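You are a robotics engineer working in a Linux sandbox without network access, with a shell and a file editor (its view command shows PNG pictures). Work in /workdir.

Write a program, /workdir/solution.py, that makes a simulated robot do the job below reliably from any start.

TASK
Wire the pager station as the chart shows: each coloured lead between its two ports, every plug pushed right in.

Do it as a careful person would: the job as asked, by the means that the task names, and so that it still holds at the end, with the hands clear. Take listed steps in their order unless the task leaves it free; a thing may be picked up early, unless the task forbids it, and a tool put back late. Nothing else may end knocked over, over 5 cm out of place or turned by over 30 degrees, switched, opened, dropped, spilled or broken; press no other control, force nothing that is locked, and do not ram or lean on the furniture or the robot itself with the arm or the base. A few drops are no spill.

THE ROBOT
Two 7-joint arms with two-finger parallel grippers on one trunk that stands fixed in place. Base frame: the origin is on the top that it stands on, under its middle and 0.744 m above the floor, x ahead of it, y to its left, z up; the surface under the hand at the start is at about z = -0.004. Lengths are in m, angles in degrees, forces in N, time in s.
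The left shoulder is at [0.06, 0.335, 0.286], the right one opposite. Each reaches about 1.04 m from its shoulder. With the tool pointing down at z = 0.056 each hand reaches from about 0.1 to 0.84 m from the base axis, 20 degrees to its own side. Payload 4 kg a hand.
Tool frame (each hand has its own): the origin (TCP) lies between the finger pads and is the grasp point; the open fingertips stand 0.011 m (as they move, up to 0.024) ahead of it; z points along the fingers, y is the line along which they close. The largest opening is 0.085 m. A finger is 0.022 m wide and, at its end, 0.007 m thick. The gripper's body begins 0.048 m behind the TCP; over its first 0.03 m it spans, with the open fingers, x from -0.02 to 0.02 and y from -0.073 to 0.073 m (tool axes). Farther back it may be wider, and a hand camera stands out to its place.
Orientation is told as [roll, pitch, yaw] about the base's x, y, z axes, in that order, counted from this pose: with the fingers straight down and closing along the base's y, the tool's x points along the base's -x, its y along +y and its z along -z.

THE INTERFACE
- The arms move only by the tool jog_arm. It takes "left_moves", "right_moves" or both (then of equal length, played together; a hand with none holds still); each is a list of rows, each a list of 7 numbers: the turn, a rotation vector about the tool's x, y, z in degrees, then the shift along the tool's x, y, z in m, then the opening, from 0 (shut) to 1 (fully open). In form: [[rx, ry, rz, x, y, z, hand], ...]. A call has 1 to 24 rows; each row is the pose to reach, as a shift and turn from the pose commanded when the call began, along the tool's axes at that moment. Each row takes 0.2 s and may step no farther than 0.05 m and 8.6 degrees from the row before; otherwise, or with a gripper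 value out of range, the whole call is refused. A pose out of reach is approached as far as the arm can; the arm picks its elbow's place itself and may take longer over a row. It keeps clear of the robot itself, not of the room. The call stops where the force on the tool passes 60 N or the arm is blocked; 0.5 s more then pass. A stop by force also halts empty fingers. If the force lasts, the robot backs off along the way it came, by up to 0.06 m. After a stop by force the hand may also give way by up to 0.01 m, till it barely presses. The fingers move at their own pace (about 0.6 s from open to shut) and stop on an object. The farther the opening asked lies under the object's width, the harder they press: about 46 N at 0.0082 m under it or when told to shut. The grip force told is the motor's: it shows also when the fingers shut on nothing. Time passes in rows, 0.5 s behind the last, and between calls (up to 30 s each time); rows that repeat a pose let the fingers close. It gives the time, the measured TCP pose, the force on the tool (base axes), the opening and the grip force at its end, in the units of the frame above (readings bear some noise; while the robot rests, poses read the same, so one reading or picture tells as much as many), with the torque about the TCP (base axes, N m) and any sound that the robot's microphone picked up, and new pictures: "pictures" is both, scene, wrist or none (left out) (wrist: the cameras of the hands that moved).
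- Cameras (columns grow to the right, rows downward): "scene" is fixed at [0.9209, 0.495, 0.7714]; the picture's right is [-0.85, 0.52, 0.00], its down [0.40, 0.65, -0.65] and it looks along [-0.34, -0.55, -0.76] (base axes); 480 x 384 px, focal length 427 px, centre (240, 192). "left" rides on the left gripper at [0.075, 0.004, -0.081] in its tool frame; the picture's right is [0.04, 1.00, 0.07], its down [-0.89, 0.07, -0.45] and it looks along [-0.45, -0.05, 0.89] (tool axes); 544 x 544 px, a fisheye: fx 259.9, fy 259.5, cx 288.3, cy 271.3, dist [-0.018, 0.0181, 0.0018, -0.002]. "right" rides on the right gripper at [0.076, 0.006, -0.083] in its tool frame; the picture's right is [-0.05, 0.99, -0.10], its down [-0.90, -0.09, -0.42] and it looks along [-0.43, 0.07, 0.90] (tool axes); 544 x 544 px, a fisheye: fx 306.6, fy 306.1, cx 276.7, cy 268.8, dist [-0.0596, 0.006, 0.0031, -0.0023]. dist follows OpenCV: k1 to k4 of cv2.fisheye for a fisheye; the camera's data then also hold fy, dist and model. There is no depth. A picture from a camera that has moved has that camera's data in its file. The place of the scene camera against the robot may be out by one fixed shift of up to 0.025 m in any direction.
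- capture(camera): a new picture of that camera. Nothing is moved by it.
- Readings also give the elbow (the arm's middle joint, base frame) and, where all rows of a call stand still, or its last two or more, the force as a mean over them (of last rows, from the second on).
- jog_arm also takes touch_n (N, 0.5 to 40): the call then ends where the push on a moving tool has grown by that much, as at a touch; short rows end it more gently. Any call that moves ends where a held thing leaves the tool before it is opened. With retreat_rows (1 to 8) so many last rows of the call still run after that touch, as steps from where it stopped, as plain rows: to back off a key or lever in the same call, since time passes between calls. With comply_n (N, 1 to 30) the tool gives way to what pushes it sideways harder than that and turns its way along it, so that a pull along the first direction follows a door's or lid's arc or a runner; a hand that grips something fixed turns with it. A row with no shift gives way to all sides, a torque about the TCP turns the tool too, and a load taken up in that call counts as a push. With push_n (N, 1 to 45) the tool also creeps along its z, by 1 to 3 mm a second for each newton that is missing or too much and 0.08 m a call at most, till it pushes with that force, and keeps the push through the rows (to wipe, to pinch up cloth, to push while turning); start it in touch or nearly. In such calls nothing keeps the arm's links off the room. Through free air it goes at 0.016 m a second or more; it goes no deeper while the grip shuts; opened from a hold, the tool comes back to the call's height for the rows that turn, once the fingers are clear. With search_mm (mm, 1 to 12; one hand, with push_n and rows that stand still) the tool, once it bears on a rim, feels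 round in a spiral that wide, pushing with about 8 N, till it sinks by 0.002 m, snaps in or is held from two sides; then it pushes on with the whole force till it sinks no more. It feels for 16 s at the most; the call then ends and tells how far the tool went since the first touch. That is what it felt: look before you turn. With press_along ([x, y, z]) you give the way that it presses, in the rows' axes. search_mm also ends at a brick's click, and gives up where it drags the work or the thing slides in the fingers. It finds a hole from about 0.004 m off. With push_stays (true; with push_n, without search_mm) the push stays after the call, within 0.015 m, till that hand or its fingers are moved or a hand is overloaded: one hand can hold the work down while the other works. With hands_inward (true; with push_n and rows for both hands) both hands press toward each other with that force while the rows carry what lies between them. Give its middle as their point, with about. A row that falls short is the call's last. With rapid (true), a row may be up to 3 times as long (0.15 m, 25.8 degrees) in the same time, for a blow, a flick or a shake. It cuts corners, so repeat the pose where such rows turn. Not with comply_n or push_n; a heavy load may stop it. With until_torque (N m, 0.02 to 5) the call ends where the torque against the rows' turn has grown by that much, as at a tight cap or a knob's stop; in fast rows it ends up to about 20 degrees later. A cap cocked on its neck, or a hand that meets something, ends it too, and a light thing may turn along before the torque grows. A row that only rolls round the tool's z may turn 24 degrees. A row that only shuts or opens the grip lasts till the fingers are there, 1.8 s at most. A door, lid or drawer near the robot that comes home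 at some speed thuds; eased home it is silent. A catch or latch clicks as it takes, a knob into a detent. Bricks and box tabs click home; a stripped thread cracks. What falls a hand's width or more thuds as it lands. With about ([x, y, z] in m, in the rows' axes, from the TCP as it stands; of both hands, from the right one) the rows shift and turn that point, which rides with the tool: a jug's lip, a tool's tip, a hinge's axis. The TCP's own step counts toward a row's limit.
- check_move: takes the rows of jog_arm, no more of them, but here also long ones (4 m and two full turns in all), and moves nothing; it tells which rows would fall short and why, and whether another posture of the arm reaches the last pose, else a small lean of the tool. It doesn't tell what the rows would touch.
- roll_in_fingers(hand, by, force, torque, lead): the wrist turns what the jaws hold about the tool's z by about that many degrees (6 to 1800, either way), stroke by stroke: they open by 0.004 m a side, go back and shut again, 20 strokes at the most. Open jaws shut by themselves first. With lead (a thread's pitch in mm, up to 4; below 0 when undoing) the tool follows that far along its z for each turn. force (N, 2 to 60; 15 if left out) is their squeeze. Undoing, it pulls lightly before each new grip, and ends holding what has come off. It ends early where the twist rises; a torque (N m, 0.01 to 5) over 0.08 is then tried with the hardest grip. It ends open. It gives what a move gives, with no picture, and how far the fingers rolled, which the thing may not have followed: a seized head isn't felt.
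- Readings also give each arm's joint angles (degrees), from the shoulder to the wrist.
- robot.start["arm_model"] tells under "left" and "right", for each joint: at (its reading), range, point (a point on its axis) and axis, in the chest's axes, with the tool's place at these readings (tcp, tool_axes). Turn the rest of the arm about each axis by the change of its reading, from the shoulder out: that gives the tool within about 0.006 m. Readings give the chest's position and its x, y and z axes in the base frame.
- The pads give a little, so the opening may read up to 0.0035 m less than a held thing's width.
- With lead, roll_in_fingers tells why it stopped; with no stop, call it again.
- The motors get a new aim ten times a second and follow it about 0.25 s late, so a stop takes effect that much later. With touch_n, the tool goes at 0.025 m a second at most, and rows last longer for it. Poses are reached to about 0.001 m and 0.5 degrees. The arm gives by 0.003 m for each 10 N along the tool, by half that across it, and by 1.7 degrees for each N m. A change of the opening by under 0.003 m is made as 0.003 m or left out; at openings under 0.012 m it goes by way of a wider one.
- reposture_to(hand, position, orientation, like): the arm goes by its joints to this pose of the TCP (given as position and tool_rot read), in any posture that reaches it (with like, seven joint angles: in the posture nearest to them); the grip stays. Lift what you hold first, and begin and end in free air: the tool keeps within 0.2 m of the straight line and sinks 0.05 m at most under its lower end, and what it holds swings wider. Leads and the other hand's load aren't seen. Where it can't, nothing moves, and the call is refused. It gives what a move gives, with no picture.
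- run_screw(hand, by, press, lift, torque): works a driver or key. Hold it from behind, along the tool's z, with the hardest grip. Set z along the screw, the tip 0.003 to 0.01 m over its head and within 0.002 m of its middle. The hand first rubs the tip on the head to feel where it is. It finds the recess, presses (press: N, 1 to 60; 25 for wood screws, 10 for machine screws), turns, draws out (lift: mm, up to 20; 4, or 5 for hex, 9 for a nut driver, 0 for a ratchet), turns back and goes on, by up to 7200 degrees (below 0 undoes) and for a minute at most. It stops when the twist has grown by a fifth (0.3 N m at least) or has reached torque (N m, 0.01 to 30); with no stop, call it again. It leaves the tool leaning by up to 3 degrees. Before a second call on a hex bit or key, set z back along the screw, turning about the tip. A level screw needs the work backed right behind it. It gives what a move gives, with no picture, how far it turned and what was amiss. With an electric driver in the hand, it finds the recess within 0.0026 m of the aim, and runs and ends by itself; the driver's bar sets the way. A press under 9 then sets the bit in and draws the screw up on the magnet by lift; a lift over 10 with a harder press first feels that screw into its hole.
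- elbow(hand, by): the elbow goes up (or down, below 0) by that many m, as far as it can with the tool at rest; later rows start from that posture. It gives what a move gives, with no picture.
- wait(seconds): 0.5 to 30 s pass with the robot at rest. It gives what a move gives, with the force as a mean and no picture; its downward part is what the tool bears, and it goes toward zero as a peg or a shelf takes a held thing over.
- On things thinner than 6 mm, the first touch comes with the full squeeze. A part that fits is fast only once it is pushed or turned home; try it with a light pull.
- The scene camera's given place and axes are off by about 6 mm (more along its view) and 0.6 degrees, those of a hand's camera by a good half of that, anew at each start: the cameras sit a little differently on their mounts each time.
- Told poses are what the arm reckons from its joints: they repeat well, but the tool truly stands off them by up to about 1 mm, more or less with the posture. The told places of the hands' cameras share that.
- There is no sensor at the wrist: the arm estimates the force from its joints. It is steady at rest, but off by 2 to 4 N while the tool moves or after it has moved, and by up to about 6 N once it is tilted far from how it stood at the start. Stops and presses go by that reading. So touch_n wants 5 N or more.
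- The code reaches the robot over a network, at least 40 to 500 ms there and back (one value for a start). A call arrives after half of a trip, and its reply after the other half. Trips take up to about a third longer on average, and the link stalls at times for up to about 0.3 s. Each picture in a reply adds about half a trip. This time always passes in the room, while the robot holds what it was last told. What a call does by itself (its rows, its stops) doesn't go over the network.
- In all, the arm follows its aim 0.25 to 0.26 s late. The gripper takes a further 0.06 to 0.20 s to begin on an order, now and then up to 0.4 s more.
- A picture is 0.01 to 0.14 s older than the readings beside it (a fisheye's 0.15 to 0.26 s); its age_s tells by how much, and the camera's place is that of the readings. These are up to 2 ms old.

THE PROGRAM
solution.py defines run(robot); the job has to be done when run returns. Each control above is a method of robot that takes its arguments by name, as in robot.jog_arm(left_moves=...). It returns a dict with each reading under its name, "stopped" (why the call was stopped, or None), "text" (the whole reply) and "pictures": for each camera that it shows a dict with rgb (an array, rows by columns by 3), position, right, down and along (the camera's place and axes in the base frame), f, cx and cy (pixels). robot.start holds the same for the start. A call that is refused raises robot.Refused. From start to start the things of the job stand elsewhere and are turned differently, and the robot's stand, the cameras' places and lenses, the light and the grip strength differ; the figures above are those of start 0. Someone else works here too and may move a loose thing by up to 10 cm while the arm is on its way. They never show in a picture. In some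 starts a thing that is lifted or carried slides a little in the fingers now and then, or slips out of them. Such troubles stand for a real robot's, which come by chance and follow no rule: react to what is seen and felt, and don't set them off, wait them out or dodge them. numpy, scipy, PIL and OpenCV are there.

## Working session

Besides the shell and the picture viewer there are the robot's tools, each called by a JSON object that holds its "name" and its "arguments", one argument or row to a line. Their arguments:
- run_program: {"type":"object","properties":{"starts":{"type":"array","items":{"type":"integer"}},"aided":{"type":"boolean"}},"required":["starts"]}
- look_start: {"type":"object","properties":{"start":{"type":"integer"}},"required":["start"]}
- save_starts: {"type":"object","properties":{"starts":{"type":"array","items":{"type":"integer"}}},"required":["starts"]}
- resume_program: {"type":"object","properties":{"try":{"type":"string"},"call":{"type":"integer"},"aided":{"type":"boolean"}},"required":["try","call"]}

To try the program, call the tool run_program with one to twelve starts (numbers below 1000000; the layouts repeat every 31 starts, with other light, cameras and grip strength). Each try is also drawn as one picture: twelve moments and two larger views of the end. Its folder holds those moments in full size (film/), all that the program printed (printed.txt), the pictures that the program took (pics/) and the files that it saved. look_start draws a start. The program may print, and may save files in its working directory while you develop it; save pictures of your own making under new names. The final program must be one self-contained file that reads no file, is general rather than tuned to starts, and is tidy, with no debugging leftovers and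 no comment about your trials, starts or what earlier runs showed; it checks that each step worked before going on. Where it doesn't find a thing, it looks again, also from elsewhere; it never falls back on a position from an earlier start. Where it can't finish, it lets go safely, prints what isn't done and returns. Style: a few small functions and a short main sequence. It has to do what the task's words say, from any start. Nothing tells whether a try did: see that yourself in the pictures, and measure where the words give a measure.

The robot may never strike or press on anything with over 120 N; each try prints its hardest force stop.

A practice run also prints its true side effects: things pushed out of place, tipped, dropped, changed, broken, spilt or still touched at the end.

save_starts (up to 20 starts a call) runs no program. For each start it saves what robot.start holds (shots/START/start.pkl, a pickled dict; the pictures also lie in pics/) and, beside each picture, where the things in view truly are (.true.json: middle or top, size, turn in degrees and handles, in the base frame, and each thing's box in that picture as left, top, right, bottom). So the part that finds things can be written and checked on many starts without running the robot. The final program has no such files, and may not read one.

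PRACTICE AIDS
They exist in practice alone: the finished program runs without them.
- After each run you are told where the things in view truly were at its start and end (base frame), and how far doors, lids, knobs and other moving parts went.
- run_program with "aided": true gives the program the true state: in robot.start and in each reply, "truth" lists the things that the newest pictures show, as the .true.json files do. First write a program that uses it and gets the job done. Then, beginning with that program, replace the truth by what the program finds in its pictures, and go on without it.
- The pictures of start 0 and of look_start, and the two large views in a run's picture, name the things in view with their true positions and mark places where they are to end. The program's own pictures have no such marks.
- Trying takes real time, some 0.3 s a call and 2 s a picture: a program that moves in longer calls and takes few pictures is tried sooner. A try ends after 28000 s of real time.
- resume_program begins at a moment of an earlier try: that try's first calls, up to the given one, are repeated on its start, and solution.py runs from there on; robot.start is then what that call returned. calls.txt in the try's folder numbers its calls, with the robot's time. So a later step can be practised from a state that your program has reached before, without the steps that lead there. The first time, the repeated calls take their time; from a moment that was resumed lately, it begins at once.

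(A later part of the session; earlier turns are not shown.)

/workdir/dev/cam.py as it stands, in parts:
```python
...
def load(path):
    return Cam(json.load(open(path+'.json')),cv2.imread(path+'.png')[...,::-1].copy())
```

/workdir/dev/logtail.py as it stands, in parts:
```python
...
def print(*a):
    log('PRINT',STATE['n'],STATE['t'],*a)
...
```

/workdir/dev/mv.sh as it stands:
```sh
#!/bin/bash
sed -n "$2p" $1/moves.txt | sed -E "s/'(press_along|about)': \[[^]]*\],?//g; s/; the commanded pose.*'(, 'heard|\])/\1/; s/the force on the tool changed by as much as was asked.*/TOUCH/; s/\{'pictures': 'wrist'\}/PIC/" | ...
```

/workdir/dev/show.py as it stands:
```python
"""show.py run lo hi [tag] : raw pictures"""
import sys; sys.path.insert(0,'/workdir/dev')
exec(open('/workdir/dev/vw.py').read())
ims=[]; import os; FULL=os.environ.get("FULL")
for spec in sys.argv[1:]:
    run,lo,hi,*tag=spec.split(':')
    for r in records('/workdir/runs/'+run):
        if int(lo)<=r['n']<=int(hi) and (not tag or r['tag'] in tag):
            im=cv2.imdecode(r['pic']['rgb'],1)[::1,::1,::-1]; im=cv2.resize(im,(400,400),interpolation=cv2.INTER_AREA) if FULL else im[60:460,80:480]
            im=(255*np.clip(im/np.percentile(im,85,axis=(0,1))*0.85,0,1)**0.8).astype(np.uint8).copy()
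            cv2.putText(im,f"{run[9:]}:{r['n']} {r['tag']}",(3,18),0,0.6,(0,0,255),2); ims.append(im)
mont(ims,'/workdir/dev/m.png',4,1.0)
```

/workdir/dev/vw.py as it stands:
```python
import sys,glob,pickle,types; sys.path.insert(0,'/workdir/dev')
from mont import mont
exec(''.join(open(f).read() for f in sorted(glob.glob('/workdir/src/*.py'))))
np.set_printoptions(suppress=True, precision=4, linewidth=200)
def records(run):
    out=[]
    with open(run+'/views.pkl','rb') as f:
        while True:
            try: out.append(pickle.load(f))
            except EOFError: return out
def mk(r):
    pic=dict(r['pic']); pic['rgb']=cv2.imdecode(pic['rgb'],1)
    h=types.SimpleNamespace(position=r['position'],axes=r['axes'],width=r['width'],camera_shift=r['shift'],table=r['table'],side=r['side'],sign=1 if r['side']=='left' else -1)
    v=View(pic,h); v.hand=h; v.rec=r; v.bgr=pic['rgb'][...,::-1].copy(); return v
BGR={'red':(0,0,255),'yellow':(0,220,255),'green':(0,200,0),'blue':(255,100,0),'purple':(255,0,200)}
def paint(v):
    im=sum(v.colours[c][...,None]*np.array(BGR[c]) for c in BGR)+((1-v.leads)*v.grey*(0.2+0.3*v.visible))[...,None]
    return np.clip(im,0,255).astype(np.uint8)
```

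{"name": "run_program", "arguments": {
  "starts": [74,94,95,88,79,87,92,90,71,76,86,81],
  "aided": true
}}

```text
start 74: the program ran to its end; ended at 1504 s after 685 calls; force stops 0; side effects: none; picture: runs/024_start74/film.png
truly, at the start (base frame, m): blue station lead middle [0.526, -0.104, 0.001]; blue station plug middle [0.638, -0.07, 0.004], turned 97.0 degrees; blue station plug middle [0.642, -0.11, 0.004], turned 96.0 degrees; green station lead middle [0.603, -0.112, 0.002]; green station plug middle [0.705, -0.059, 0.003], turned -67.0 degrees; green station plug middle [0.721, -0.095, 0.003], turned -66.0 degrees; red station lead middle [0.685, -0.342, 0.001]; red station plug middle [0.751, -0.247, 0.004], turned 132.0 degrees; red station plug middle [0.779, -0.277, 0.004], turned 132.0 degrees; yellow station lead middle [0.516, 0.167, 0.001]; yellow station plug middle [0.623, 0.209, 0.004], turned -77.0 degrees; yellow station plug middle [0.632, 0.171, 0.004], turned -76.0 degrees; purple station lead middle [0.508, 0.352, 0.001]; purple station plug middle [0.612, 0.396, 0.004], turned -78.0 degrees; purple station plug middle [0.62, 0.357, 0.004], turned -87.0 degrees; pager station middle [0.433, 0.006, 0.059], turned 93.0 degrees
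truly, at the end (base frame, m): blue station lead middle [0.603, -0.108, 0.003]; blue station plug middle [0.666, -0.022, 0.005], turned 139.0 degrees; blue station plug middle [0.699, -0.22, 0.004], turned 149.0 degrees; green station lead middle [0.656, -0.137, 0.021]; green station plug middle [0.555, -0.071, 0.032], turned 98.0 degrees; green station plug middle [0.573, -0.191, 0.032], turned 99.0 degrees; red station lead middle [0.652, 0.018, 0.015]; red station plug middle [0.549, -0.021, 0.032], turned -81.0 degrees; red station plug middle [0.538, 0.045, 0.032], turned 101.0 degrees; yellow station lead middle [0.625, 0.119, 0.012]; yellow station plug middle [0.52, 0.162, 0.032], turned -82.0 degrees; yellow station plug middle [0.53, 0.097, 0.032], turned 102.0 degrees; purple station lead middle [0.599, 0.288, 0.012]; purple station plug middle [0.512, 0.214, 0.032], turned -84.0 degrees; purple station plug middle [0.5, 0.296, 0.032], turned 98.0 degrees; pager station middle [0.476, -0.002, 0.058], turned 99.0 degrees
t 1503.9 calls 685 | 187 450.8000 the left hand did not get to its place. | 294 699.3000 the left hand did not get to its place. | 384 906.4000 a cord may be caught with the blue plug. | 404 949.1000 a cord may be caught with the blue plug. | 436 1016.4000 the left hand did not get to its place. | 458 1065.3000 the blue plug is not properly between the fingers. | 477 1106.7000 the blue plug is not properly between the fingers. | 496 1149.9000 the blue plug is not properly between the fingers. | 524 1205.0000 the left hand did not get to its place. | 555 1266.3000 the left hand did not get to its place. | 587 1328.1000 the left hand did not get to its place. | 610 1371.1000 the blue plug is not properly between t

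start 94: the program ran to its end; ended at 644 s after 303 calls; force stops 0; side effects: none; picture: runs/024_start94/film.png
truly, at the start (base frame, m): blue station lead middle [0.581, -0.26, -0.001]; blue station plug middle [0.698, -0.257, 0.002], turned -96.0 degrees; blue station plug middle [0.693, -0.296, 0.002], turned -96.0 degrees; green station lead middle [0.559, -0.187, 0.001]; green station plug middle [0.676, -0.173, 0.002], turned 85.0 degrees; green station plug middle [0.673, -0.213, 0.002], turned 85.0 degrees; red station lead middle [0.586, -0.317, 0.001]; red station plug middle [0.701, -0.339, 0.002], turned 63.0 degrees; red station plug middle [0.682, -0.377, 0.002], turned 63.0 degrees; yellow station lead middle [0.494, 0.131, -0.001]; yellow station plug middle [0.607, 0.149, 0.002], turned -91.0 degrees; yellow station plug middle [0.608, 0.111, 0.002], turned -89.0 degrees; purple station lead middle [0.613, 0.237, -0.001]; purple station plug middle [0.708, 0.3, 0.002], turned -64.0 degrees; purple station plug middle [0.726, 0.265, 0.002], turned -64.0 degrees; pager station middle [0.434, 0.023, 0.057], turned 86.0 degrees
truly, at the end (base frame, m): blue station lead middle [0.581, -0.26, -0.001]; blue station plug middle [0.698, -0.257, 0.002], turned -96.0 degrees; blue station plug middle [0.693, -0.296, 0.002], turned -96.0 degrees; green station lead middle [0.559, -0.187, 0.001]; green station plug middle [0.676, -0.173, 0.002], turned 85.0 degrees; green station plug middle [0.673, -0.213, 0.002], turned 85.0 degrees; red station lead middle [0.586, -0.317, 0.001]; red station plug middle [0.701, -0.339, 0.002], turned 63.0 degrees; red station plug middle [0.682, -0.377, 0.002], turned 63.0 degrees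; yellow station lead middle [0.494, 0.131, -0.001]; yellow station plug middle [0.607, 0.149, 0.002], turned -91.0 degrees; yellow station plug middle [0.608, 0.111, 0.002], turned -89.0 degrees; purple station lead middle [0.613, 0.237, -0.001]; purple station plug middle [0.708, 0.3, 0.002], turned -64.0 degrees; purple station plug middle [0.726, 0.265, 0.002], turned -64.0 degrees; pager station middle [0.434, 0.023, 0.057], turned 86.0 degrees
t 643.7 calls 303 | 30 58.1000 the chart cannot be read. | 43 87.2000 the chart cannot be read. | 56 116.7000 the chart cannot be read. | 69 144.1000 the chart cannot be read. | 82 172.2000 the chart cannot be read. | 95 201.0000 the chart cannot be read. | 108 229.0000 the chart cannot be read. | 121 256.2000 the chart cannot be read. | 134 284.1000 the chart cannot be read. | 147 310.9000 the chart cannot be read. | 160 337.8000 the chart cannot be read. | 173 364.7000 the chart cannot be read. | 186 391.9000 the chart cannot be read. | 199 419.3000 the chart cannot be read. | 212 447.6000 the chart cannot be read. | 225 476.9000 the chart cannot be read. | 238 506.1000 the chart cannot be read. | 251 535.000

start 95: the program ran to its end; ended at 1089 s after 406 calls; force stops 0; side effects: none; picture: runs/024_start95/film.png
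truly, at the start (base frame, m): blue station lead middle [0.53, -0.008, -0.001]; blue station plug middle [0.644, -0.044, 0.002], turned 62.0 degrees; blue station plug middle [0.625, -0.079, 0.002], turned 62.0 degrees; green station lead middle [0.591, -0.172, 0.013]; green station plug middle [0.672, -0.146, 0.002], turned 86.0 degrees; green station plug middle [0.669, -0.185, 0.002], turned -94.0 degrees; red station lead middle [0.572, -0.241, -0.001]; red station plug middle [0.686, -0.261, 0.002], turned -108.0 degrees; red station plug middle [0.675, -0.299, 0.002], turned -107.0 degrees; yellow station lead middle [0.615, 0.282, -0.001]; yellow station plug middle [0.732, 0.287, 0.002], turned 80.0 degrees; yellow station plug middle [0.725, 0.247, 0.002], turned 80.0 degrees; purple station lead middle [0.506, 0.147, -0.001]; purple station plug middle [0.587, 0.23, 0.002], turned 124.0 degrees; purple station plug middle [0.61, 0.197, 0.002], turned 124.0 degrees; pager station middle [0.427, 0.054, 0.061], turned 91.0 degrees
truly, at the end (base frame, m): blue station lead middle [0.607, -0.158, 0.011]; blue station plug middle [0.502, -0.255, 0.032], turned 93.0 degrees; blue station plug middle [0.498, -0.086, 0.032], turned -89.0 degrees; green station lead middle [0.551, -0.083, 0.016]; green station plug middle [0.497, -0.031, 0.032], turned 91.0 degrees; green station plug middle [0.5, -0.16, 0.032], turned 92.0 degrees; red station lead middle [0.597, 0.078, 0.01]; red station plug middle [0.497, 0.096, 0.031], turned 96.0 degrees; red station plug middle [0.498, 0.025, 0.032], turned 92.0 degrees; yellow station lead middle [0.599, 0.208, 0.011]; yellow station plug middle [0.495, 0.152, 0.032], turned -88.0 degrees; yellow station plug middle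 [0.493, 0.223, 0.032], turned -91.0 degrees; purple station lead middle [0.592, 0.329, 0.009]; purple station plug middle [0.49, 0.368, 0.032], turned 93.0 degrees; purple station plug middle [0.492, 0.28, 0.032], turned -89.0 degrees; pager station middle [0.423, 0.055, 0.061], turned 91.0 degrees
t 1088.2 calls 406 | 406 1088.2000 All leads are plugged in.

start 88: the program ran to its end; ended at 1225 s after 560 calls; force stops 0; side effects: none; picture: runs/024_start88/film.png
truly, at the start (base frame, m): blue station lead middle [0.454, -0.278, -0.002]; blue station plug middle [0.569, -0.282, 0.001], turned -112.0 degrees; blue station plug middle [0.563, -0.321, 0.001], turned -100.0 degrees; green station lead middle [0.568, -0.239, 0.0]; green station plug middle [0.674, -0.287, 0.001], turned 53.0 degrees; green station plug middle [0.649, -0.321, 0.001], turned 51.0 degrees; red station lead middle [0.56, -0.373, -0.001]; red station plug middle [0.675, -0.367, 0.001], turned 80.0 degrees; red station plug middle [0.668, -0.407, 0.001], turned 80.0 degrees; yellow station lead middle [0.63, 0.029, -0.001]; yellow station plug middle [0.735, 0.073, 0.001], turned -75.0 degrees; yellow station plug middle [0.745, 0.035, 0.001], turned -75.0 degrees; purple station lead middle [0.66, 0.211, -0.001]; purple station plug middle [0.774, 0.224, 0.001], turned 84.0 degrees; purple station plug middle [0.77, 0.184, 0.001], turned 84.0 degrees; pager station middle [0.433, -0.053, 0.055], turned 83.0 degrees
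truly, at the end (base frame, m): blue station lead middle [0.505, -0.296, 0.026]; blue station plug middle [0.489, -0.19, 0.029], turned 85.0 degrees; blue station plug middle [0.475, -0.346, 0.029], turned -95.0 degrees; green station lead middle [0.58, -0.193, 0.012]; green station plug middle [0.494, -0.139, 0.029], turned -97.0 degrees; green station plug middle [0.483, -0.259, 0.029], turned -96.0 degrees; red station lead middle [0.613, -0.071, 0.011]; red station plug middle [0.501, -0.089, 0.029], turned -97.0 degrees; red station plug middle [0.508, -0.023, 0.029], turned -97.0 degrees; yellow station lead middle [0.617, 0.031, 0.024]; yellow station plug middle [0.513, 0.029, 0.029], turned -94.0 degrees; yellow station plug middle [0.52, 0.093, 0.028], turned -96.0 degrees; purple station lead middle [0.588, 0.12, 0.025]; purple station plug middle [0.532, 0.227, 0.029], turned -96.0 degrees; purple station plug middle [0.524, 0.145, 0.029], turned -97.0 degrees; pager station middle [0.436, -0.053, 0.055], turned 85.0 degrees
t 1224.5 calls 560 | 121 275.5000 a cord may be caught with the blue plug. | 143 320.4000 a cord may be caught with the blue plug. | 233 519.5000 the left hand did not get to its place. | 265 581.0000 the left hand did not get to its place. | 298 639.5000 the left hand did not get to its place. | 560 1224.5000 All leads are plugged in.

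start 79: the program ran to its end; ended at 1030 s after 444 calls; force stops 0; side effects: none; picture: runs/024_start79/film.png
truly, at the start (base frame, m): blue station lead middle [0.643, -0.234, 0.0]; blue station plug middle [0.756, -0.197, 0.0], turned 95.0 degrees; blue station plug middle [0.76, -0.236, 0.0], turned 95.0 degrees; green station lead middle [0.526, -0.107, -0.002]; green station plug middle [0.641, -0.133, 0.0], turned 68.0 degrees; green station plug middle [0.626, -0.17, 0.0], turned 68.0 degrees; red station lead middle [0.586, -0.296, -0.002]; red station plug middle [0.702, -0.29, 0.0], turned 81.0 degrees; red station plug middle [0.696, -0.33, 0.0], turned 81.0 degrees; yellow station lead middle [0.524, 0.18, -0.003]; yellow station plug middle [0.639, 0.195, 0.0], turned -92.0 degrees; yellow station plug middle [0.637, 0.157, 0.0], turned -92.0 degrees; purple station lead middle [0.624, 0.281, -0.003]; purple station plug middle [0.738, 0.26, 0.0], turned -108.0 degrees; purple station plug middle [0.725, 0.222, 0.0], turned -110.0 degrees; pager station middle [0.435, -0.036, 0.059], turned 95.0 degrees
truly, at the end (base frame, m): blue station lead middle [0.601, -0.275, 0.017]; blue station plug middle [0.517, -0.17, 0.03], turned -86.0 degrees; blue station plug middle [0.531, -0.338, 0.03], turned -85.0 degrees; green station lead middle [0.627, -0.163, 0.011]; green station plug middle [0.524, -0.244, 0.03], turned -86.0 degrees; green station plug middle [0.513, -0.116, 0.03], turned 94.0 degrees; red station lead middle [0.619, -0.032, 0.016]; red station plug middle [0.511, -0.061, 0.03], turned -80.0 degrees; red station plug middle [0.505, 0.009, 0.03], turned -86.0 degrees; yellow station lead middle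 [0.534, 0.138, 0.008]; yellow station plug middle [0.5, 0.065, 0.03], turned -84.0 degrees; yellow station plug middle [0.494, 0.135, 0.03], turned 93.0 degrees; purple station lead middle [0.552, 0.274, 0.008]; purple station plug middle [0.482, 0.277, 0.03], turned -86.0 degrees; purple station plug middle [0.49, 0.19, 0.03], turned 96.0 degrees; pager station middle [0.435, -0.036, 0.058], turned 95.0 degrees
t 1029.8 calls 444 | 41 98.2000 a lead is caught, and the station cannot be tipped yet. | 60 140.7000 a lead is caught, and the station cannot be tipped yet. | 289 673.1000 the left hand did not get to its place. | 405 947.3000 a cord may be caught with the blue plug. | 444 1029.8000 All leads are plugged in.

start 87: the program ran to its end; ended at 1223 s after 556 calls; force stops 0; side effects: none; picture: runs/024_start87/film.png
truly, at the start (base frame, m): blue station lead middle [0.616, -0.209, -0.006]; blue station plug middle [0.728, -0.178, -0.003], turned 97.0 degrees; blue station plug middle [0.733, -0.218, -0.003], turned 96.0 degrees; green station lead middle [0.6, -0.007, -0.006]; green station plug middle [0.716, -0.02, -0.003], turned 73.0 degrees; green station plug middle [0.704, -0.059, -0.003], turned 73.0 degrees; red station lead middle [0.702, -0.267, -0.006]; red station plug middle [0.801, -0.206, -0.003], turned 109.0 degrees; red station plug middle [0.814, -0.245, -0.004], turned 109.0 degrees; yellow station lead middle [0.636, 0.211, 0.01]; yellow station plug middle [0.727, 0.214, -0.003], turned 67.0 degrees; yellow station plug middle [0.712, 0.178, -0.003], turned -112.0 degrees; purple station lead middle [0.553, 0.358, -0.005]; purple station plug middle [0.653, 0.417, -0.004], turned 107.0 degrees;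 purple station plug middle [0.665, 0.378, -0.003], turned 108.0 degrees; pager station middle [0.461, 0.067, 0.052], turned 100.0 degrees
truly, at the end (base frame, m): blue station lead middle [0.655, -0.091, 0.015]; blue station plug middle [0.577, -0.209, 0.025], turned -81.0 degrees; blue station plug middle [0.55, -0.052, 0.025], turned 101.0 degrees; green station lead middle [0.66, -0.035, 0.007]; green station plug middle [0.562, -0.121, 0.025], turned 100.0 degrees; green station plug middle [0.541, -0.002, 0.024], turned -85.0 degrees; red station lead middle [0.612, 0.126, 0.001]; red station plug middle [0.523, 0.115, 0.025], turned 100.0 degrees; red station plug middle [0.534, 0.05, 0.025], turned -80.0 degrees; yellow station lead middle [0.593, 0.205, 0.017]; yellow station plug middle [0.503, 0.233, 0.025], turned 99.0 degrees; yellow station plug middle [0.514, 0.167, 0.025], turned 100.0 degrees; purple station lead middle [0.527, 0.271, 0.006]; purple station plug middle [0.48, 0.365, 0.024], turned -85.0 degrees; purple station plug middle [0.494, 0.284, 0.025], turned 101.0 degrees; pager station middle [0.461, 0.067, 0.052], turned 100.0 degrees
t 1223.4 calls 556 | 374 842.3000 the red plug is not where it was. | 556 1223.4000 All leads are plugged in.

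start 92: the program ran to its end; ended at 1116 s after 411 calls; force stops 0; side effects: none; picture: runs/024_start92/film.png
truly, at the start (base frame, m): blue station lead middle [0.694, -0.196, 0.006]; blue station plug middle [0.786, -0.15, -0.004], turned 102.0 degrees; blue station plug middle [0.794, -0.188, -0.005], turned -75.0 degrees; green station lead middle [0.652, 0.017, -0.001]; green station plug middle [0.765, 0.014, -0.004], turned 72.0 degrees; green station plug middle [0.754, -0.022, -0.005], turned -107.0 degrees; red station lead middle [0.678, -0.24, 0.002]; red station plug middle [0.78, -0.226, -0.004], turned -138.0 degrees; red station plug middle [0.776, -0.267, -0.004], turned 85.0 degrees; yellow station lead middle [0.528, 0.295, -0.006]; yellow station plug middle [0.645, 0.291, -0.005], turned 72.0 degrees; yellow station plug middle [0.632, 0.25, -0.004], turned 72.0 degrees; purple station lead middle [0.479, 0.367, -0.007]; purple station plug middle [0.591, 0.39, -0.005], turned -87.0 degrees; purple station plug middle [0.593, 0.35, -0.005], turned -87.0 degrees; wiring chart middle [0.225, -0.077, 0.123], turned 115.0 degrees
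truly, at the end (base frame, m): blue station lead middle [0.608, -0.211, 0.01]; blue station plug middle [0.565, -0.29, 0.024], turned -76.0 degrees; blue station plug middle [0.531, -0.135, 0.024], turned -77.0 degrees; green station lead middle [0.626, -0.137, 0.014]; green station plug middle [0.52, -0.085, 0.024], turned 103.0 degrees; green station plug middle [0.546, -0.203, 0.024], turned -78.0 degrees; red station lead middle [0.55, -0.002, 0.004]; red station plug middle [0.511, -0.035, 0.024], turned 102.0 degrees; red station plug middle [0.496, 0.031, 0.024], turned 102.0 degrees; yellow station lead middle [0.536, 0.173, 0.009]; yellow station plug middle [0.485, 0.082, 0.024], turned -78.0 degrees; yellow station plug middle [0.47, 0.146, 0.024], turned -78.0 degrees; purple station lead middle [0.541, 0.223, 0.004]; purple station plug middle [0.459, 0.198, 0.024], turned 104.0 degrees; purple station plug middle [0.441, 0.278, 0.023], turned 104.0 degrees; pager station middle [0.436, -0.021, 0.05], turned 103.0 degrees
t 1115.4 calls 411 | 411 1115.4000 All leads are plugged in.

start 90: the program ran to its end; ended at 1169 s after 515 calls; force stops 0; side effects: none; picture: runs/024_start90/film.png
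truly, at the start (base frame, m): blue station lead middle [0.507, -0.272, -0.002]; blue station plug middle [0.619, -0.237, 0.002], turned 42.0 degrees; blue station plug middle [0.622, -0.27, 0.0], turned 130.0 degrees; green station lead middle [0.626, -0.047, 0.014]; green station plug middle [0.699, -0.037, -0.002], turned 58.0 degrees; green station plug middle [0.679, -0.071, -0.002], turned -121.0 degrees; red station lead middle [0.589, -0.249, -0.005]; red station plug middle [0.705, -0.256, -0.002], turned 78.0 degrees; red station plug middle [0.696, -0.295, -0.002], turned 77.0 degrees; yellow station lead middle [0.531, 0.302, -0.004]; yellow station plug middle [0.638, 0.257, -0.002], turned -122.0 degrees; yellow station plug middle [0.617, 0.224, -0.002], turned -122.0 degrees; purple station lead middle [0.587, 0.348, 0.003]; purple station plug middle [0.692, 0.386, -0.002], turned 93.0 degrees; purple station plug middle [0.695, 0.348, -0.002], turned -86.0 degrees; pager station middle [0.418, 0.057, 0.055], turned 89.0 degrees
truly, at the end (base frame, m): blue station lead middle [0.521, -0.156, 0.015]; blue station plug middle [0.488, -0.078, 0.027], turned 90.0 degrees; blue station plug middle [0.488, -0.243, 0.027], turned 90.0 degrees; green station lead middle [0.537, -0.066, 0.015]; green station plug middle [0.488, -0.151, 0.027], turned 89.0 degrees; green station plug middle [0.488, -0.026, 0.027], turned 90.0 degrees; red station lead middle [0.59, 0.082, 0.006]; red station plug middle [0.49, 0.097, 0.027], turned -100.0 degrees; red station plug middle [0.49, 0.028, 0.027], turned -90.0 degrees; yellow station lead middle [0.601, 0.176, 0.011]; yellow station plug middle [0.49, 0.151, 0.027], turned -93.0 degrees; yellow station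 plug middle [0.49, 0.219, 0.027], turned 89.0 degrees; purple station lead middle [0.595, 0.329, 0.017]; purple station plug middle [0.49, 0.274, 0.027], turned 91.0 degrees; purple station plug middle [0.49, 0.359, 0.027], turned 90.0 degrees; pager station middle [0.418, 0.058, 0.055], turned 90.0 degrees
t 1169.3 calls 515 | 184 436.5000 the left hand did not get to its place. | 349 805.7000 the purple plug is not properly between the fingers. | 370 846.3000 the purple plug is not properly between the fingers. | 389 888.4000 the purple plug is not properly between the fingers. | 408 927.2000 the purple plug is not properly between the fingers. | 427 967.2000 the left hand did not get to its place. | 515 1169.3000 All leads are plugged in.

start 71: the program ran to its end; ended at 1042 s after 443 calls; force stops 0; side effects: none; picture: runs/024_start71/film.png
truly, at the start (base frame, m): blue station lead middle [0.467, -0.274, 0.0]; blue station plug middle [0.582, -0.248, 0.002], turned 93.0 degrees; blue station plug middle [0.583, -0.288, 0.002], turned 92.0 degrees; green station lead middle [0.566, -0.193, -0.001]; green station plug middle [0.685, -0.202, 0.001], turned 72.0 degrees; green station plug middle [0.672, -0.242, 0.002], turned 72.0 degrees; red station lead middle [0.545, -0.321, 0.0]; red station plug middle [0.662, -0.312, 0.001], turned 81.0 degrees; red station plug middle [0.655, -0.352, 0.001], turned 81.0 degrees; yellow station lead middle [0.606, 0.262, -0.001]; yellow station plug middle [0.705, 0.201, 0.002], turned -133.0 degrees; yellow station plug middle [0.678, 0.172, 0.002], turned -133.0 degrees; purple station lead middle [0.659, 0.305, 0.0]; purple station plug middle [0.774, 0.31, 0.001], turned -95.0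 degrees; purple station plug middle [0.77, 0.27, 0.001], turned -95.0 degrees; pager station middle [0.434, 0.032, 0.058], turned 74.0 degrees
truly, at the end (base frame, m): blue station lead middle [0.479, -0.241, 0.009]; blue station plug middle [0.415, -0.274, 0.031], turned -103.0 degrees; blue station plug middle [0.46, -0.117, 0.03], turned 74.0 degrees; green station lead middle [0.488, -0.1, 0.012]; green station plug middle [0.474, -0.067, 0.03], turned 74.0 degrees; green station plug middle [0.44, -0.187, 0.03], turned -106.0 degrees; red station lead middle [0.518, -0.009, 0.006]; red station plug middle [0.491, -0.016, 0.031], turned -104.0 degrees; red station plug middle [0.51, 0.05, 0.03], turned 74.0 degrees; yellow station lead middle [0.642, 0.113, 0.01]; yellow station plug middle [0.525, 0.102, 0.03], turned 77.0 degrees; yellow station plug middle [0.544, 0.167, 0.03], turned 74.0 degrees; purple station lead middle [0.651, 0.209, 0.016]; purple station plug middle [0.582, 0.302, 0.03], turned -107.0 degrees; purple station plug middle [0.558, 0.219, 0.03], turned 75.0 degrees; pager station middle [0.431, 0.033, 0.058], turned 74.0 degrees
t 1041.5 calls 443 | 443 1041.5000 All leads are plugged in.

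start 76: the program ran to its end; ended at 1082 s after 434 calls; force stops 0; side effects: none; picture: runs/024_start76/film.png
truly, at the start (base frame, m): blue station lead middle [0.583, -0.161, 0.002]; blue station plug middle [0.696, -0.129, 0.004], turned 124.0 degrees; blue station plug middle [0.7, -0.169, 0.004], turned 99.0 degrees; green station lead middle [0.665, -0.149, 0.001]; green station plug middle [0.757, -0.073, 0.003], turned -61.0 degrees; green station plug middle [0.776, -0.107, 0.003], turned -61.0 degrees; red station lead middle [0.62, -0.29, 0.002]; red station plug middle [0.731, -0.255, 0.003], turned 97.0 degrees; red station plug middle [0.735, -0.296, 0.003], turned 97.0 degrees; yellow station lead middle [0.562, 0.149, 0.001]; yellow station plug middle [0.646, 0.229, 0.004], turned -56.0 degrees; yellow station plug middle [0.668, 0.197, 0.003], turned -55.0 degrees; purple station lead middle [0.618, 0.283, 0.001]; purple station plug middle [0.711, 0.354, 0.004], turned 115.0 degrees; purple station plug middle [0.728, 0.317, 0.003], turned 115.0 degrees; pager station middle [0.453, -0.008, 0.061], turned 98.0 degrees
truly, at the end (base frame, m): blue station lead middle [0.596, -0.233, 0.018]; blue station plug middle [0.542, -0.136, 0.033], turned 97.0 degrees; blue station plug middle [0.566, -0.302, 0.033], turned -80.0 degrees; green station lead middle [0.584, -0.191, 0.019]; green station plug middle [0.534, -0.082, 0.033], turned -82.0 degrees; green station plug middle [0.552, -0.209, 0.033], turned -82.0 degrees; red station lead middle [0.616, 0.049, 0.018]; red station plug middle [0.528, -0.028, 0.033], turned -82.0 degrees; red station plug middle [0.517, 0.042, 0.033], turned -83.0 degrees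; yellow station lead middle [0.557, 0.076, 0.016]; yellow station plug middle [0.499, 0.166, 0.033], turned 99.0 degrees; yellow station plug middle [0.509, 0.097, 0.033], turned -78.0 degrees; purple station lead middle [0.518, 0.214, 0.015]; purple station plug middle [0.478, 0.307, 0.033], turned -84.0 degrees; purple station plug middle [0.491, 0.221, 0.033], turned 98.0 degrees; pager station middle [0.451, -0.008, 0.061], turned 98.0 degrees
t 1081.8 calls 434 | 194 484.6000 the left hand did not get to its place. | 434 1081.8000 All leads are plugged in.

start 86: the program ran to its end; ended at 1076 s after 489 calls; force stops 0; side effects: none; picture: runs/024_start86/film.png
truly, at the start (base frame, m): blue station lead middle [0.629, -0.275, -0.003]; blue station plug middle [0.744, -0.246, -0.001], turned 95.0 degrees; blue station plug middle [0.748, -0.286, -0.001], turned 95.0 degrees; green station lead middle [0.639, -0.175, -0.003]; green station plug middle [0.754, -0.146, -0.001], turned 92.0 degrees; green station plug middle [0.755, -0.186, -0.001], turned 92.0 degrees; red station lead middle [0.601, -0.322, -0.002]; red station plug middle [0.716, -0.33, -0.001], turned -104.0 degrees; red station plug middle [0.707, -0.369, -0.001], turned -103.0 degrees; yellow station lead middle [0.497, 0.131, -0.003]; yellow station plug middle [0.601, 0.17, -0.001], turned 98.0 degrees; yellow station plug middle [0.606, 0.131, -0.001], turned 98.0 degrees; purple station lead middle [0.52, 0.328, -0.003]; purple station plug middle [0.635, 0.317, -0.001], turned -107.0 degrees; purple station plug middle [0.624, 0.279, -0.001], turned -107.0 degrees; wiring chart middle [0.205, -0.018, 0.126], turned 101.0 degrees
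truly, at the end (base frame, m): blue station lead middle [0.54, -0.284, 0.016]; blue station plug middle [0.511, -0.227, 0.029], turned 93.0 degrees; blue station plug middle [0.521, -0.393, 0.029], turned -87.0 degrees; green station lead middle [0.639, -0.175, -0.003]; green station plug middle [0.754, -0.146, -0.001], turned 92.0 degrees; green station plug middle [0.755, -0.185, -0.001], turned 92.0 degrees; red station lead middle [0.719, -0.007, -0.002]; red station plug middle [0.683, -0.117, -0.001], turned 136.0 degrees; red station plug middle [0.594, -0.047, 0.002], turned 94.0 degrees; yellow station lead middle [0.501, 0.134, 0.001]; yellow station plug middle [0.601, 0.166, 0.0], turned 110.0 degrees; yellow station plug middle [0.616, 0.137, 0.002], turned -140.0 degrees; purple station lead middle [0.649, 0.335, 0.01]; purple station plug middle [0.536, 0.289, 0.0], turned 131.0 degrees; purple station plug middle [0.577, 0.297, -0.001], turned 63.0 degrees; pager station middle [0.432, -0.093, 0.057], turned 94.0 degrees
t 1076.3 calls 489 | 55 142.0000 the right hand did not get to its place. | 77 195.1000 the right hand did not get to its place. | 90 218.4000 the right hand did not get to its place. | 103 241.8000 the right hand did not get to its place. | 115 262.8000 the right hand did not get to its place. | 128 286.6000 the right hand did not get to its place. | 141 309.4000 the right hand did not get to its place. | 217 498.5000 the right hand did not get to its place. | 229 522.0000 the right hand did not get to its place. | 242 545.2000 the right hand did not get to its place. | 255 568.8000 the right hand did not get to its place. | 268 592.2000 the right hand did not get to its place. | 287 633.3000 the blue plug is n

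start 81: the program ran to its end; ended at 915 s after 381 calls; force stops 0; side effects: none; picture: runs/024_start81/film.png
truly, at the start (base frame, m): blue station lead middle [0.612, -0.268, -0.005]; blue station plug middle [0.725, -0.237, -0.004], turned -85.0 degrees; blue station plug middle [0.729, -0.277, -0.004], turned -85.0 degrees; green station lead middle [0.555, -0.084, -0.006]; green station plug middle [0.662, -0.13, -0.003], turned -120.0 degrees; green station plug middle [0.642, -0.164, -0.004], turned -120.0 degrees; red station lead middle [0.614, -0.34, -0.005]; red station plug middle [0.725, -0.322, -0.003], turned 85.0 degrees; red station plug middle [0.722, -0.36, -0.004], turned -95.0 degrees; yellow station lead middle [0.475, 0.159, -0.006]; yellow station plug middle [0.59, 0.143, -0.003], turned 72.0 degrees; yellow station plug middle [0.578, 0.105, -0.003], turned 72.0 degrees; purple station lead middle [0.516, 0.247, -0.006]; purple station plug middle [0.614, 0.31, -0.003], turned 112.0 degrees; purple station plug middle [0.629, 0.272, -0.003], turned 111.0 degrees; pager station middle [0.415, -0.049, 0.054], turned 94.0 degrees
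truly, at the end (base frame, m): blue station lead middle [0.566, -0.254, 0.011]; blue station plug middle [0.489, -0.183, 0.026], turned 93.0 degrees; blue station plug middle [0.498, -0.346, 0.026], turned -86.0 degrees; green station lead middle [0.6, -0.188, 0.01]; green station plug middle [0.493, -0.255, 0.026], turned -86.0 degrees; green station plug middle [0.486, -0.13, 0.026], turned 93.0 degrees; red station lead middle [0.582, -0.022, 0.006]; red station plug middle [0.485, -0.077, 0.026], turned -87.0 degrees; red station plug middle [0.481, -0.008, 0.026], turned 94.0 degrees; yellow station lead middle [0.584, 0.1, 0.01]; yellow station plug middle [0.478, 0.046, 0.026], turned 92.0 degrees; yellow station plug middle [0.475, 0.114, 0.026], turned -88.0 degrees; purple station lead middle [0.509, 0.165, 0.016]; purple station plug middle [0.467, 0.254, 0.026], turned -92.0 degrees; purple station plug middle [0.472, 0.168, 0.026], turned 96.0 degrees; pager station middle [0.412, -0.05, 0.053], turned 93.0 degrees
t 914.5 calls 381 | 381 914.5000 All leads are plugged in.
```

```bash
cd /workdir; ls runs | tail -13 | tr '\n' ' '; grep -h -e tipped -e lowered -e caught runs/024_*/log.txt | grep -v PRINT | tr -s ' ' | head -40; for s in 74 88 79 90 76 86; do echo == $s; for n in $(grep "PRINT.*did not get" runs/024_start$s/log.txt | awk '{print $2}' | head -4); do dev/mv.sh runs/024_start$s $n 330; done; done
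```

```text
023_start43 024_start71 024_start74 024_start76 024_start79 024_start81 024_start86 024_start87 024_start88 024_start90 024_start92 024_start94 024_start95 caught [0.133 0.2055 0.0627] [-1.3 1.2 -1. ]
tipped [ 0.0069 -0.2094 0.0686] [ 5.1 -2.6 -13. ]
lowered [ 0.0144 -0.2095 0.0537] [ -4.5 0.8 -10.5]
caught [ 0.1575 -0.229 0.0861] [-3.5 -1.3 0.9]
tipped [0.0076 0.1609 0.0662] [ 7.9 0.7 -16.5]
lowered [0.0144 0.1611 0.0528] [-4.7 1.5 -0.2]
caught [0.1449 0.1988 0.0958] [-1.2 0.8 1.2]
tipped [ 0.0098 -0.2088 0.0683] [ 5.3 1.5 -13.8]
lowered [ 0.0173 -0.2089 0.0545] [ -4.1 -1.6 -10.9]
caught [ 0.1458 -0.0853 0.0769] [-1.5 0.5 -1.2]
caught [0.1465 0.3524 0.1172] [-2.5 -0.5 -1.7]
tipped [ 0.0106 -0.2089 0.0692] [ 5.8 4.6 -13.3]
lowered [ 0.0176 -0.2091 0.0537] [-4.7 -0.7 2.7]
caught [ 0.1594 -0.0613 0.0725] [-3.2 -0.6 -0.9]
caught [ 0.1572 -0.2092 0.0639] [-2.7 1.7 -0.9]
caught [ 0.1772 -0.1891 0.0887] [-2.5 2.2 -0.1]
caught [ 0.1716 -0.2304 0.0781] [-1.9 2.6 -1.4]
caught [ 0.154 -0.272 0.0809] [-2.5 2.4 -1.1]
caught [ 0.138 -0.2838 0.0899] [-1. 2.5 -1.4]
caught [ 0.1341 -0.2726 0.0879] [-2.3 1.7 -1.4]
caught [ 0.1536 -0.1604 0.0702] [-3.3 0.7 0.4]
caught [ 0.1388 -0.1906 0.073 ] [-3. 1.4 -1.4]
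tipped [0.0081 0.161 0.0659] [ 6.8 -3.9 -16. ]
lowered [0.0151 0.1607 0.0529] [-5.7 1.2 0.1]
caught [ 0.1118 -0.1435 0.0575] [-3.7 0.4 -1.7]
caught [ 0.1306 -0.1105 0.0731] [-3.2 -1.2 -0.5]
caught [0.1495 0.1673 0.0714] [-2.8 0.8 0.3]
tipped [ 0.0087 -0.0867 0.0686] [ 8.7 0.5 -12.4]
lowered [ 0.0171 -0.087 0.0527] [ 3.1 1.2 -1.6]
caught [ 0.1657 -0.3078 0.0947] [-4.8 1.3 -1. ]
caught [0.115 0.1431 0.0479] [-5.5 1.8 -2.2]
tipped [ 0.0091 -0.2082 0.068 ] [ 8.6 -3.4 -13.8]
lowered [ 0.0167 -0.208 0.0523] [-3.5 -1.9 -0.3]
caught [0.1594 0.3419 0.0722] [-2.2 0.3 -0.4]
tipped [ 0.0092 -0.208 0.0687] [ 7.7 -0.2 -14.3]
lowered [ 0.0163 -0.208 0.053 ] [-5.3 -2.8 -1.6]
caught [0.1294 0.2035 0.08 ] [-4. -0.6 0.3]
caught [0.1207 0.2435 0.0521] [-4.7 0.7 0.8]
caught [ 0.1094 -0.3394 0.0835] [-3.2 3.7 -2.3]
caught [ 0.1025 -0.2199 0.0742] [-2. 0.6 -1.2]
== 74
187 l n=2 [0.4859 0.1619 0.0879] err=[ 0.5 -0.6 20.3] [0.1, -3.6, 7.6] F=[-0.3 1.9 1.2] w=0.0209  {'touch_n': 8} ["stopped in row 2 (left hand): TOUCH
294 l n=2 [0.4848 0.2121 0.087 ] err=[ 0.1 -0.6 16.9] [0.1, -0.3, 176.7] F=[-1. 0.4 2.7] w=0.0209  {'touch_n': 8} ["stopped in row 2 (left hand): TOUCH
436 l n=2 [0.488 0.2142 0.0871] err=[-0. -0.3 16.5] [0.0, -0.4, 6.5] F=[0.2 1.2 1.4] w=0.0212  {'touch_n': 8} ["stopped in row 2 (left hand): TOUCH
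524 l n=2 [0.4908 0.2134 0.0848] err=[ 0.8 -0.3 18.7] [-0.3, -16.9, 177.1] F=[-1.8 2. 2.4] w=0.0209  {'touch_n': 8} ["stopped in row 2 (left hand): TOUCH
== 88
233 l n=2 [0.5108 0.0901 0.0841] err=[ 0.3 -0.6 20.6] [0.1, 3.0, 170.2] F=[0. 0.9 0.1] w=0.0212  {'touch_n': 8} ["stopped in row 2 (left hand): TOUCH
265 l n=2 [0.5232 0.0897 0.0803] err=[ 1. 0.1 19.1] [0.3, -24.5, 167.2] F=[-1.5 0.1 1.5] w=0.0216  {'touch_n': 8} ["stopped in row 2 (left hand): TOUCH
298 l n=2 [0.5164 0.0932 0.0836] err=[ 0. -0.3 16.4] [-0.1, 0.0, 179.7] F=[-0.3 0.8 0.8] w=0.0212  {'touch_n': 8} ["stopped in row 2 (left hand): TOUCH
== 79
289 l n=2 [0.4851 0.1892 0.0866] err=[-0.1 -0.6 19.6] [-0.1, 1.2, 4.6] F=[0.5 0.2 3.4] w=0.0209  {'touch_n': 8} ["stopped in row 2 (left hand): TOUCH
== 90
184 l n=2 [0.4774 0.2157 0.0851] err=[ 0. -0.1 23.9] [0.0, 11.0, -165.2] F=[-0.7 -0.7 -1.4] w=0.0211  {'touch_n': 8} ["stopped in row 2 (left hand): TOUCH
427 l n=6 [0.7062 0.3914 0.0241] err=[1.2 0.2 6.4] [0.0, 0.0, 38.6] F=[-0.7 -0.1 -1.4] w=0.0203  {'touch_n': 8} ["stopped in row 6 (left hand): TOUCH
== 76
194 l n=2 [0.4939 0.1658 0.0896] err=[-0.2 -0.2 18.7] [-0.2, -0.1, -166.9] F=[-0.4 -0.6 3.7] w=0.0213  {'touch_n': 8} ["stopped in row 2 (left hand): TOUCH
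== 86
55 r n=2 [ 0.6213 -0.1038 0.4852] err=[ 3.6 -19.5 1.6] [4.0, 26.0, -166.9] F=[-1.5 -1.5 -1.2] w=0.0108  ['right hand out of reach, approached as far as the arm can: row 1 (row 1: joint 1 at its end (1 is at the shoulder); short by 0.009 m and 4.0 degrees)']
77 r n=1 [ 0.6906 -0.1191 0.0886] err=[ 4.8 -6.8 -0.4] [0.2, 1.1, -130.1] F=[ 1.2 -1.3 0. ] w=0.0851  ['right hand out of reach, approached as far as the arm can: row 1 (row 1: joint 1 at its end (1 is at the shoulder); short by 0.008 m and 1.0 degrees)']
90 r n=1 [ 0.6047 -0.065 0.0894] err=[ 5.1 -20.7 0.4] [-0.4, 0.2, -170.9] F=[-0.4 -2.6 1.4] w=0.0851  ['right hand out of reach, approached as far as the arm can: row 1 (row 1: joint 1 at its end (1 is at the shoulder); short by 0.022 m and 1.0 degrees)']
103 r n=1 [ 0.6045 -0.0659 0.0895] err=[ 5.8 -20.4 0.5] [-0.2, 0.0, -170.9] F=[-0.8 -2.1 1.4] w=0.0851  ['right hand out of reach, approached as far as the arm can: row 1 (row 1: joint 1 at its end (1 is at the shoulder); short by 0.022 m and 1.0 degrees)']
```

```bash
cd /workdir && python3 - <<'E'
import pickle,re
s=pickle.load(open('shots/24/start.pkl','rb'))
for side in ('left','right'):
    m=s['arm_model'][side]; print(side,{k:(v if k!='joints' else [(j['at'],j['range']) for j in v]) for k,v in m.items()} if isinstance(m,dict) else m)
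for k in list(range(34))+[62,63]:
    s=pickle.load(open(f'shots/{k}/start.pkl','rb')); print(k,[round(x) for x in s['left_joint angles']],[round(x) for x in s['right_joint angles']])
E
grep " r n=" runs/024_start86/moves.txt | sed -E 's/ t=[0-9.]+//; s/err=.*J=//; s/\{.*//' | tr -s ' ' | cut -c1-90 | sed -n '1,40p' | awk 'NR%2==1'
```

```text
left {'at': [9.98, 23.0, -30.61, 81.82, 11.72, 78.37, 139.03], 'range': [[-175.0, 175.0], [-126.0, 126.0], [-175.0, 175.0], [2.0, 145.0], [-175.0, 175.0], [-117.0, 117.0], [-175.0, 175.0]], 'point': [[0.06, 0.33, -0.1283], [0.0609, 0.3353, 0.0], [0.143, 0.3273, 0.1937], [0.2201, 0.3082, 0.3886], [0.3703, 0.1695, 0.3478], [0.4486, 0.1014, 0.3264], [0.4484, 0.1012, 0.1589]], 'axis': [[0.0, 0.0, -1.0], [0.1734, 0.9849, 0.0], [0.3848, -0.0677, 0.9205], [0.6108, 0.7664, -0.199], [0.7396, -0.642, -0.202], [0.6555, 0.7552, -0.0001], [-0.0003, 0.0001, -1.0]], 'slides': [False, False, False, False, False, False, False], 'tcp': [0.4484, 0.1013, 0.0169], 'tool_axes': [[-1.0, -0.0003, 0.0003], [-0.0003, 1.0, 0.0001], [-0.0003, 0.0001, -1.0]]}
right {'at': [-39.17, 35.68, -80.86, 87.85, 35.27, 86.37, 137.78], 'range': [[-175.0, 175.0], [-126.0, 126.0], [-175.0, 175.0], [2.0, 145.0], [-175.0, 175.0], [-117.0, 117.0], [-175.0, 175.0]], 'point': [[0.06, -0.33, -0.1283], [0.0566, -0.3342, 0.0], [0.1477, -0.4166, 0.1709], [0.2395, -0.4901, 0.3455], [0.3905, -0.3465, 0.3362], [0.4687, -0.2755, 0.3296], [0.4688, -0.2753, 0.1622]], 'axis': [[0.0, 0.0, 1.0], [0.6316, 0.7753, 0.0], [-0.4522, 0.3684, -0.8123], [-0.5214, 0.6296, 0.5759], [-0.7401, -0.6697, 0.0621], [-0.671, 0.7415, -0.0005], [-0.0012, -0.0004, 1.0]], 'slides': [False, False, False, False, False, False, False], 'tcp': [0.469, -0.2752, 0.0201], 'tool_axes': [[-1.0, 0.0013, -0.0012], [0.0013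, 1.0, 0.0004], [0.0012, 0.0004, -1.0]]}
0 [2, 19, -36, 79, 11, 85, 143] [-41, 40, -84, 94, 41, 83, 133]
1 [14, 9, -27, 86, 4, 85, 140] [-25, 31, -62, 82, 27, 83, 143]
2 [31, 0, 2, 95, 0, 86, 151] [-14, 18, -51, 84, 14, 85, 143]
3 [-8, 13, -36, 86, 8, 84, 151] [-29, 24, -52, 93, 20, 73, 153]
4 [-31, 25, -76, 89, 24, 85, 134] [-15, 11, -42, 88, 8, 84, 153]
5 [28, -1, 0, 95, 0, 86, 152] [-9, 15, -41, 88, 10, 81, 148]
6 [-41, 41, -104, 96, 40, 95, 117] [0, 21, -40, 83, 14, 81, 140]
7 [19, 23, -20, 75, 8, 84, 141] [-39, 34, -80, 87, 34, 87, 140]
8 [-3, 17, -37, 87, 10, 79, 145] [-17, 10, -42, 89, 7, 83, 154]
9 [-2, 17, -35, 86, 10, 80, 146] [16, 22, 24, 93, -9, 67, -170]
10 [22, 23, -18, 66, 7, 92, 141] [47, 32, 79, 90, -32, 84, -146]
11 [5, 17, -29, 80, 8, 85, 146] [-41, 36, -67, 91, 34, 76, 149]
12 [-4, 16, -37, 86, 10, 81, 146] [-3, 20, -40, 90, 13, 75, 142]
13 [12, 35, -30, 64, 17, 84, 141] [-29, 30, -66, 82, 28, 85, 143]
14 [2, 20, -33, 92, 11, 72, 144] [-17, 30, -53, 82, 24, 79, 143]
15 [13, 34, -29, 61, 16, 88, 143] [-44, 42, -89, 94, 42, 86, 132]
16 [-17, 33, -56, 83, 28, 79, 140] [-6, 16, -41, 81, 10, 87, 146]
17 [8, 22, -31, 86, 12, 75, 140] [-17, 10, -42, 90, 7, 82, 154]
18 [-35, 23, 20, 77, -8, 81, -125] [-28, 22, 18, 70, -7, 89, -135]
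19 [16, 23, -22, 84, 9, 75, 141] [-40, 41, -85, 92, 41, 85, 132]
20 [2, 18, -32, 84, 10, 81, 145] [-26, 32, -63, 85, 29, 81, 141]
21 [-12, 28, -45, 80, 20, 80, 146] [-25, 34, -65, 85, 31, 81, 139]
22 [11, 35, -29, 70, 17, 79, 141] [-56, 41, -94, 99, 41, 86, 136]
23 [4, 19, -34, 80, 11, 84, 143] [-19, 10, -43, 88, 7, 85, 156]
24 [10, 23, -31, 82, 12, 78, 139] [-39, 36, -81, 88, 35, 86, 138]
25 [-17, 30, -54, 81, 25, 81, 143] [-28, 23, 22, 75, -8, 84, -132]
26 [-13, 25, 28, 82, -12, 76, -138] [-37, 31, -73, 86, 30, 85, 143]
27 [132, -40, 68, 94, 38, 100, 118] [1, 22, -36, 91, 13, 71, 141]
28 [4, 14, -26, 80, 6, 87, 150] [-42, 38, -71, 91, 37, 77, 147]
29 [27, 40, -14, 53, 9, 88, 141] [27, 15, 60, 91, -13, 81, -146]
30 [-21, 9, -42, 96, 6, 77, 158] [-32, 24, 13, 83, -6, 74, -135]
31 [-1, 20, -39, 85, 13, 79, 141] [-36, 31, -74, 82, 29, 89, 144]
32 [-3, 18, -37, 90, 11, 76, 144] [121, -30, 74, 96, 29, 93, 132]
33 [-3, 17, -35, 92, 10, 74, 147] [-3, 18, -40, 82, 12, 84, 144]
62 [-4, 20, -38, 94, 13, 70, 143] [-39, 26, -71, 81, 24, 90, 150]
63 [28, 13, -15, 88, 4, 79, 137] [120, -30, 73, 97, 29, 92, 132]
3 r n=24 [ 0.5337 -0.2212 0.3018] [161 -27 133 81 22 77 -22] 
6 r n=1 [ 0.5401 -0.2203 0.3 ] [162 -28 134 80 22 77 -28] 
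10 r n=1 [ 0.5829 -0.2971 0.2988] [156 -32 135 74 24 79 -16] 
18 r n=1 [ 0.6813 -0.2718 0.0899] [166 -59 139 63 37 70 -21] 
21 r n=2 [ 0.63 -0.1727 0.0509] [173 -60 137 73 42 63 -37] 
23 r n=6 [ 0.6309 -0.1724 0.1739] [172 -52 132 66 37 77 -32] 
26 r n=4 [ 0.4008 -0.0914 0.3177] [173 -55 91 68 33 112 113] 
28 r n=2 [ 0.4135 -0.1601 0.3186] [163 -53 92 72 32 113 120] 
30 r n=4 [ 0.3963 -0.0733 0.3177] [176 -54 95 67 32 111 113] ['right hand out of reach, ap
32 r n=2 [ 0.3967 -0.0709 0.3183] [176 -52 97 67 30 110 114] ['right hand out of reach, ap
34 r n=1 [ 0.3965 -0.068 0.3183] [175 -52 97 67 30 109 114] ['right hand out of reach, app
36 r n=24 [ 0.5571 -0.2661 0.3011] [159 -32 135 73 22 84 6] 
40 r n=1 [ 0.583 -0.2967 0.2981] [157 -32 137 74 22 78 -14] 
42 r n=1 [ 0.6836 -0.4644 0.0891] [143 -70 112 59 62 83 153] 
44 r n=1 [ 0.7015 -0.3655 0.0889] [153 -70 113 57 61 83 146] 
46 r n=2 [ 0.7053 -0.3677 0.0381] [153 -74 115 58 63 79 142] 
48 r n=1 [ 0.7058 -0.3677 0.0194] [153 -76 115 59 64 77 141] 
51 r n=23 [ 0.6219 -0.1089 0.4844] [175 -42 90 49 70 102 -30] ['right hand out of reach, a
53 r n=2 [ 0.6211 -0.1059 0.4852] [176 -42 90 48 70 102 -33] ['right hand out of reach, ap
55 r n=2 [ 0.6213 -0.1038 0.4852] [175 -42 90 49 70 101 -36] ['right hand out of reach, ap
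```

```bash
cd /workdir && FULL=1 python3 dev/show.py 024_start94:0:30:read_chart 024_start{71,74,76,79,92}:0:30:read_chart; for s in runs/024*; do python3 - $s <<'E'
import sys,pickle
f=open(sys.argv[1]+'/views.pkl','rb'); n=0
try:
    for _ in range(30): n+=pickle.load(f)['tag']=='read_chart'
except EOFError: pass
print(sys.argv[1][-2:],n,end='; ')
E
done
```

```text
71 1; 74 1; 76 1; 79 1; 81 1; 86 3; 87 1; 88 1; 90 1; 92 1; 94 15; 95 1; 
```

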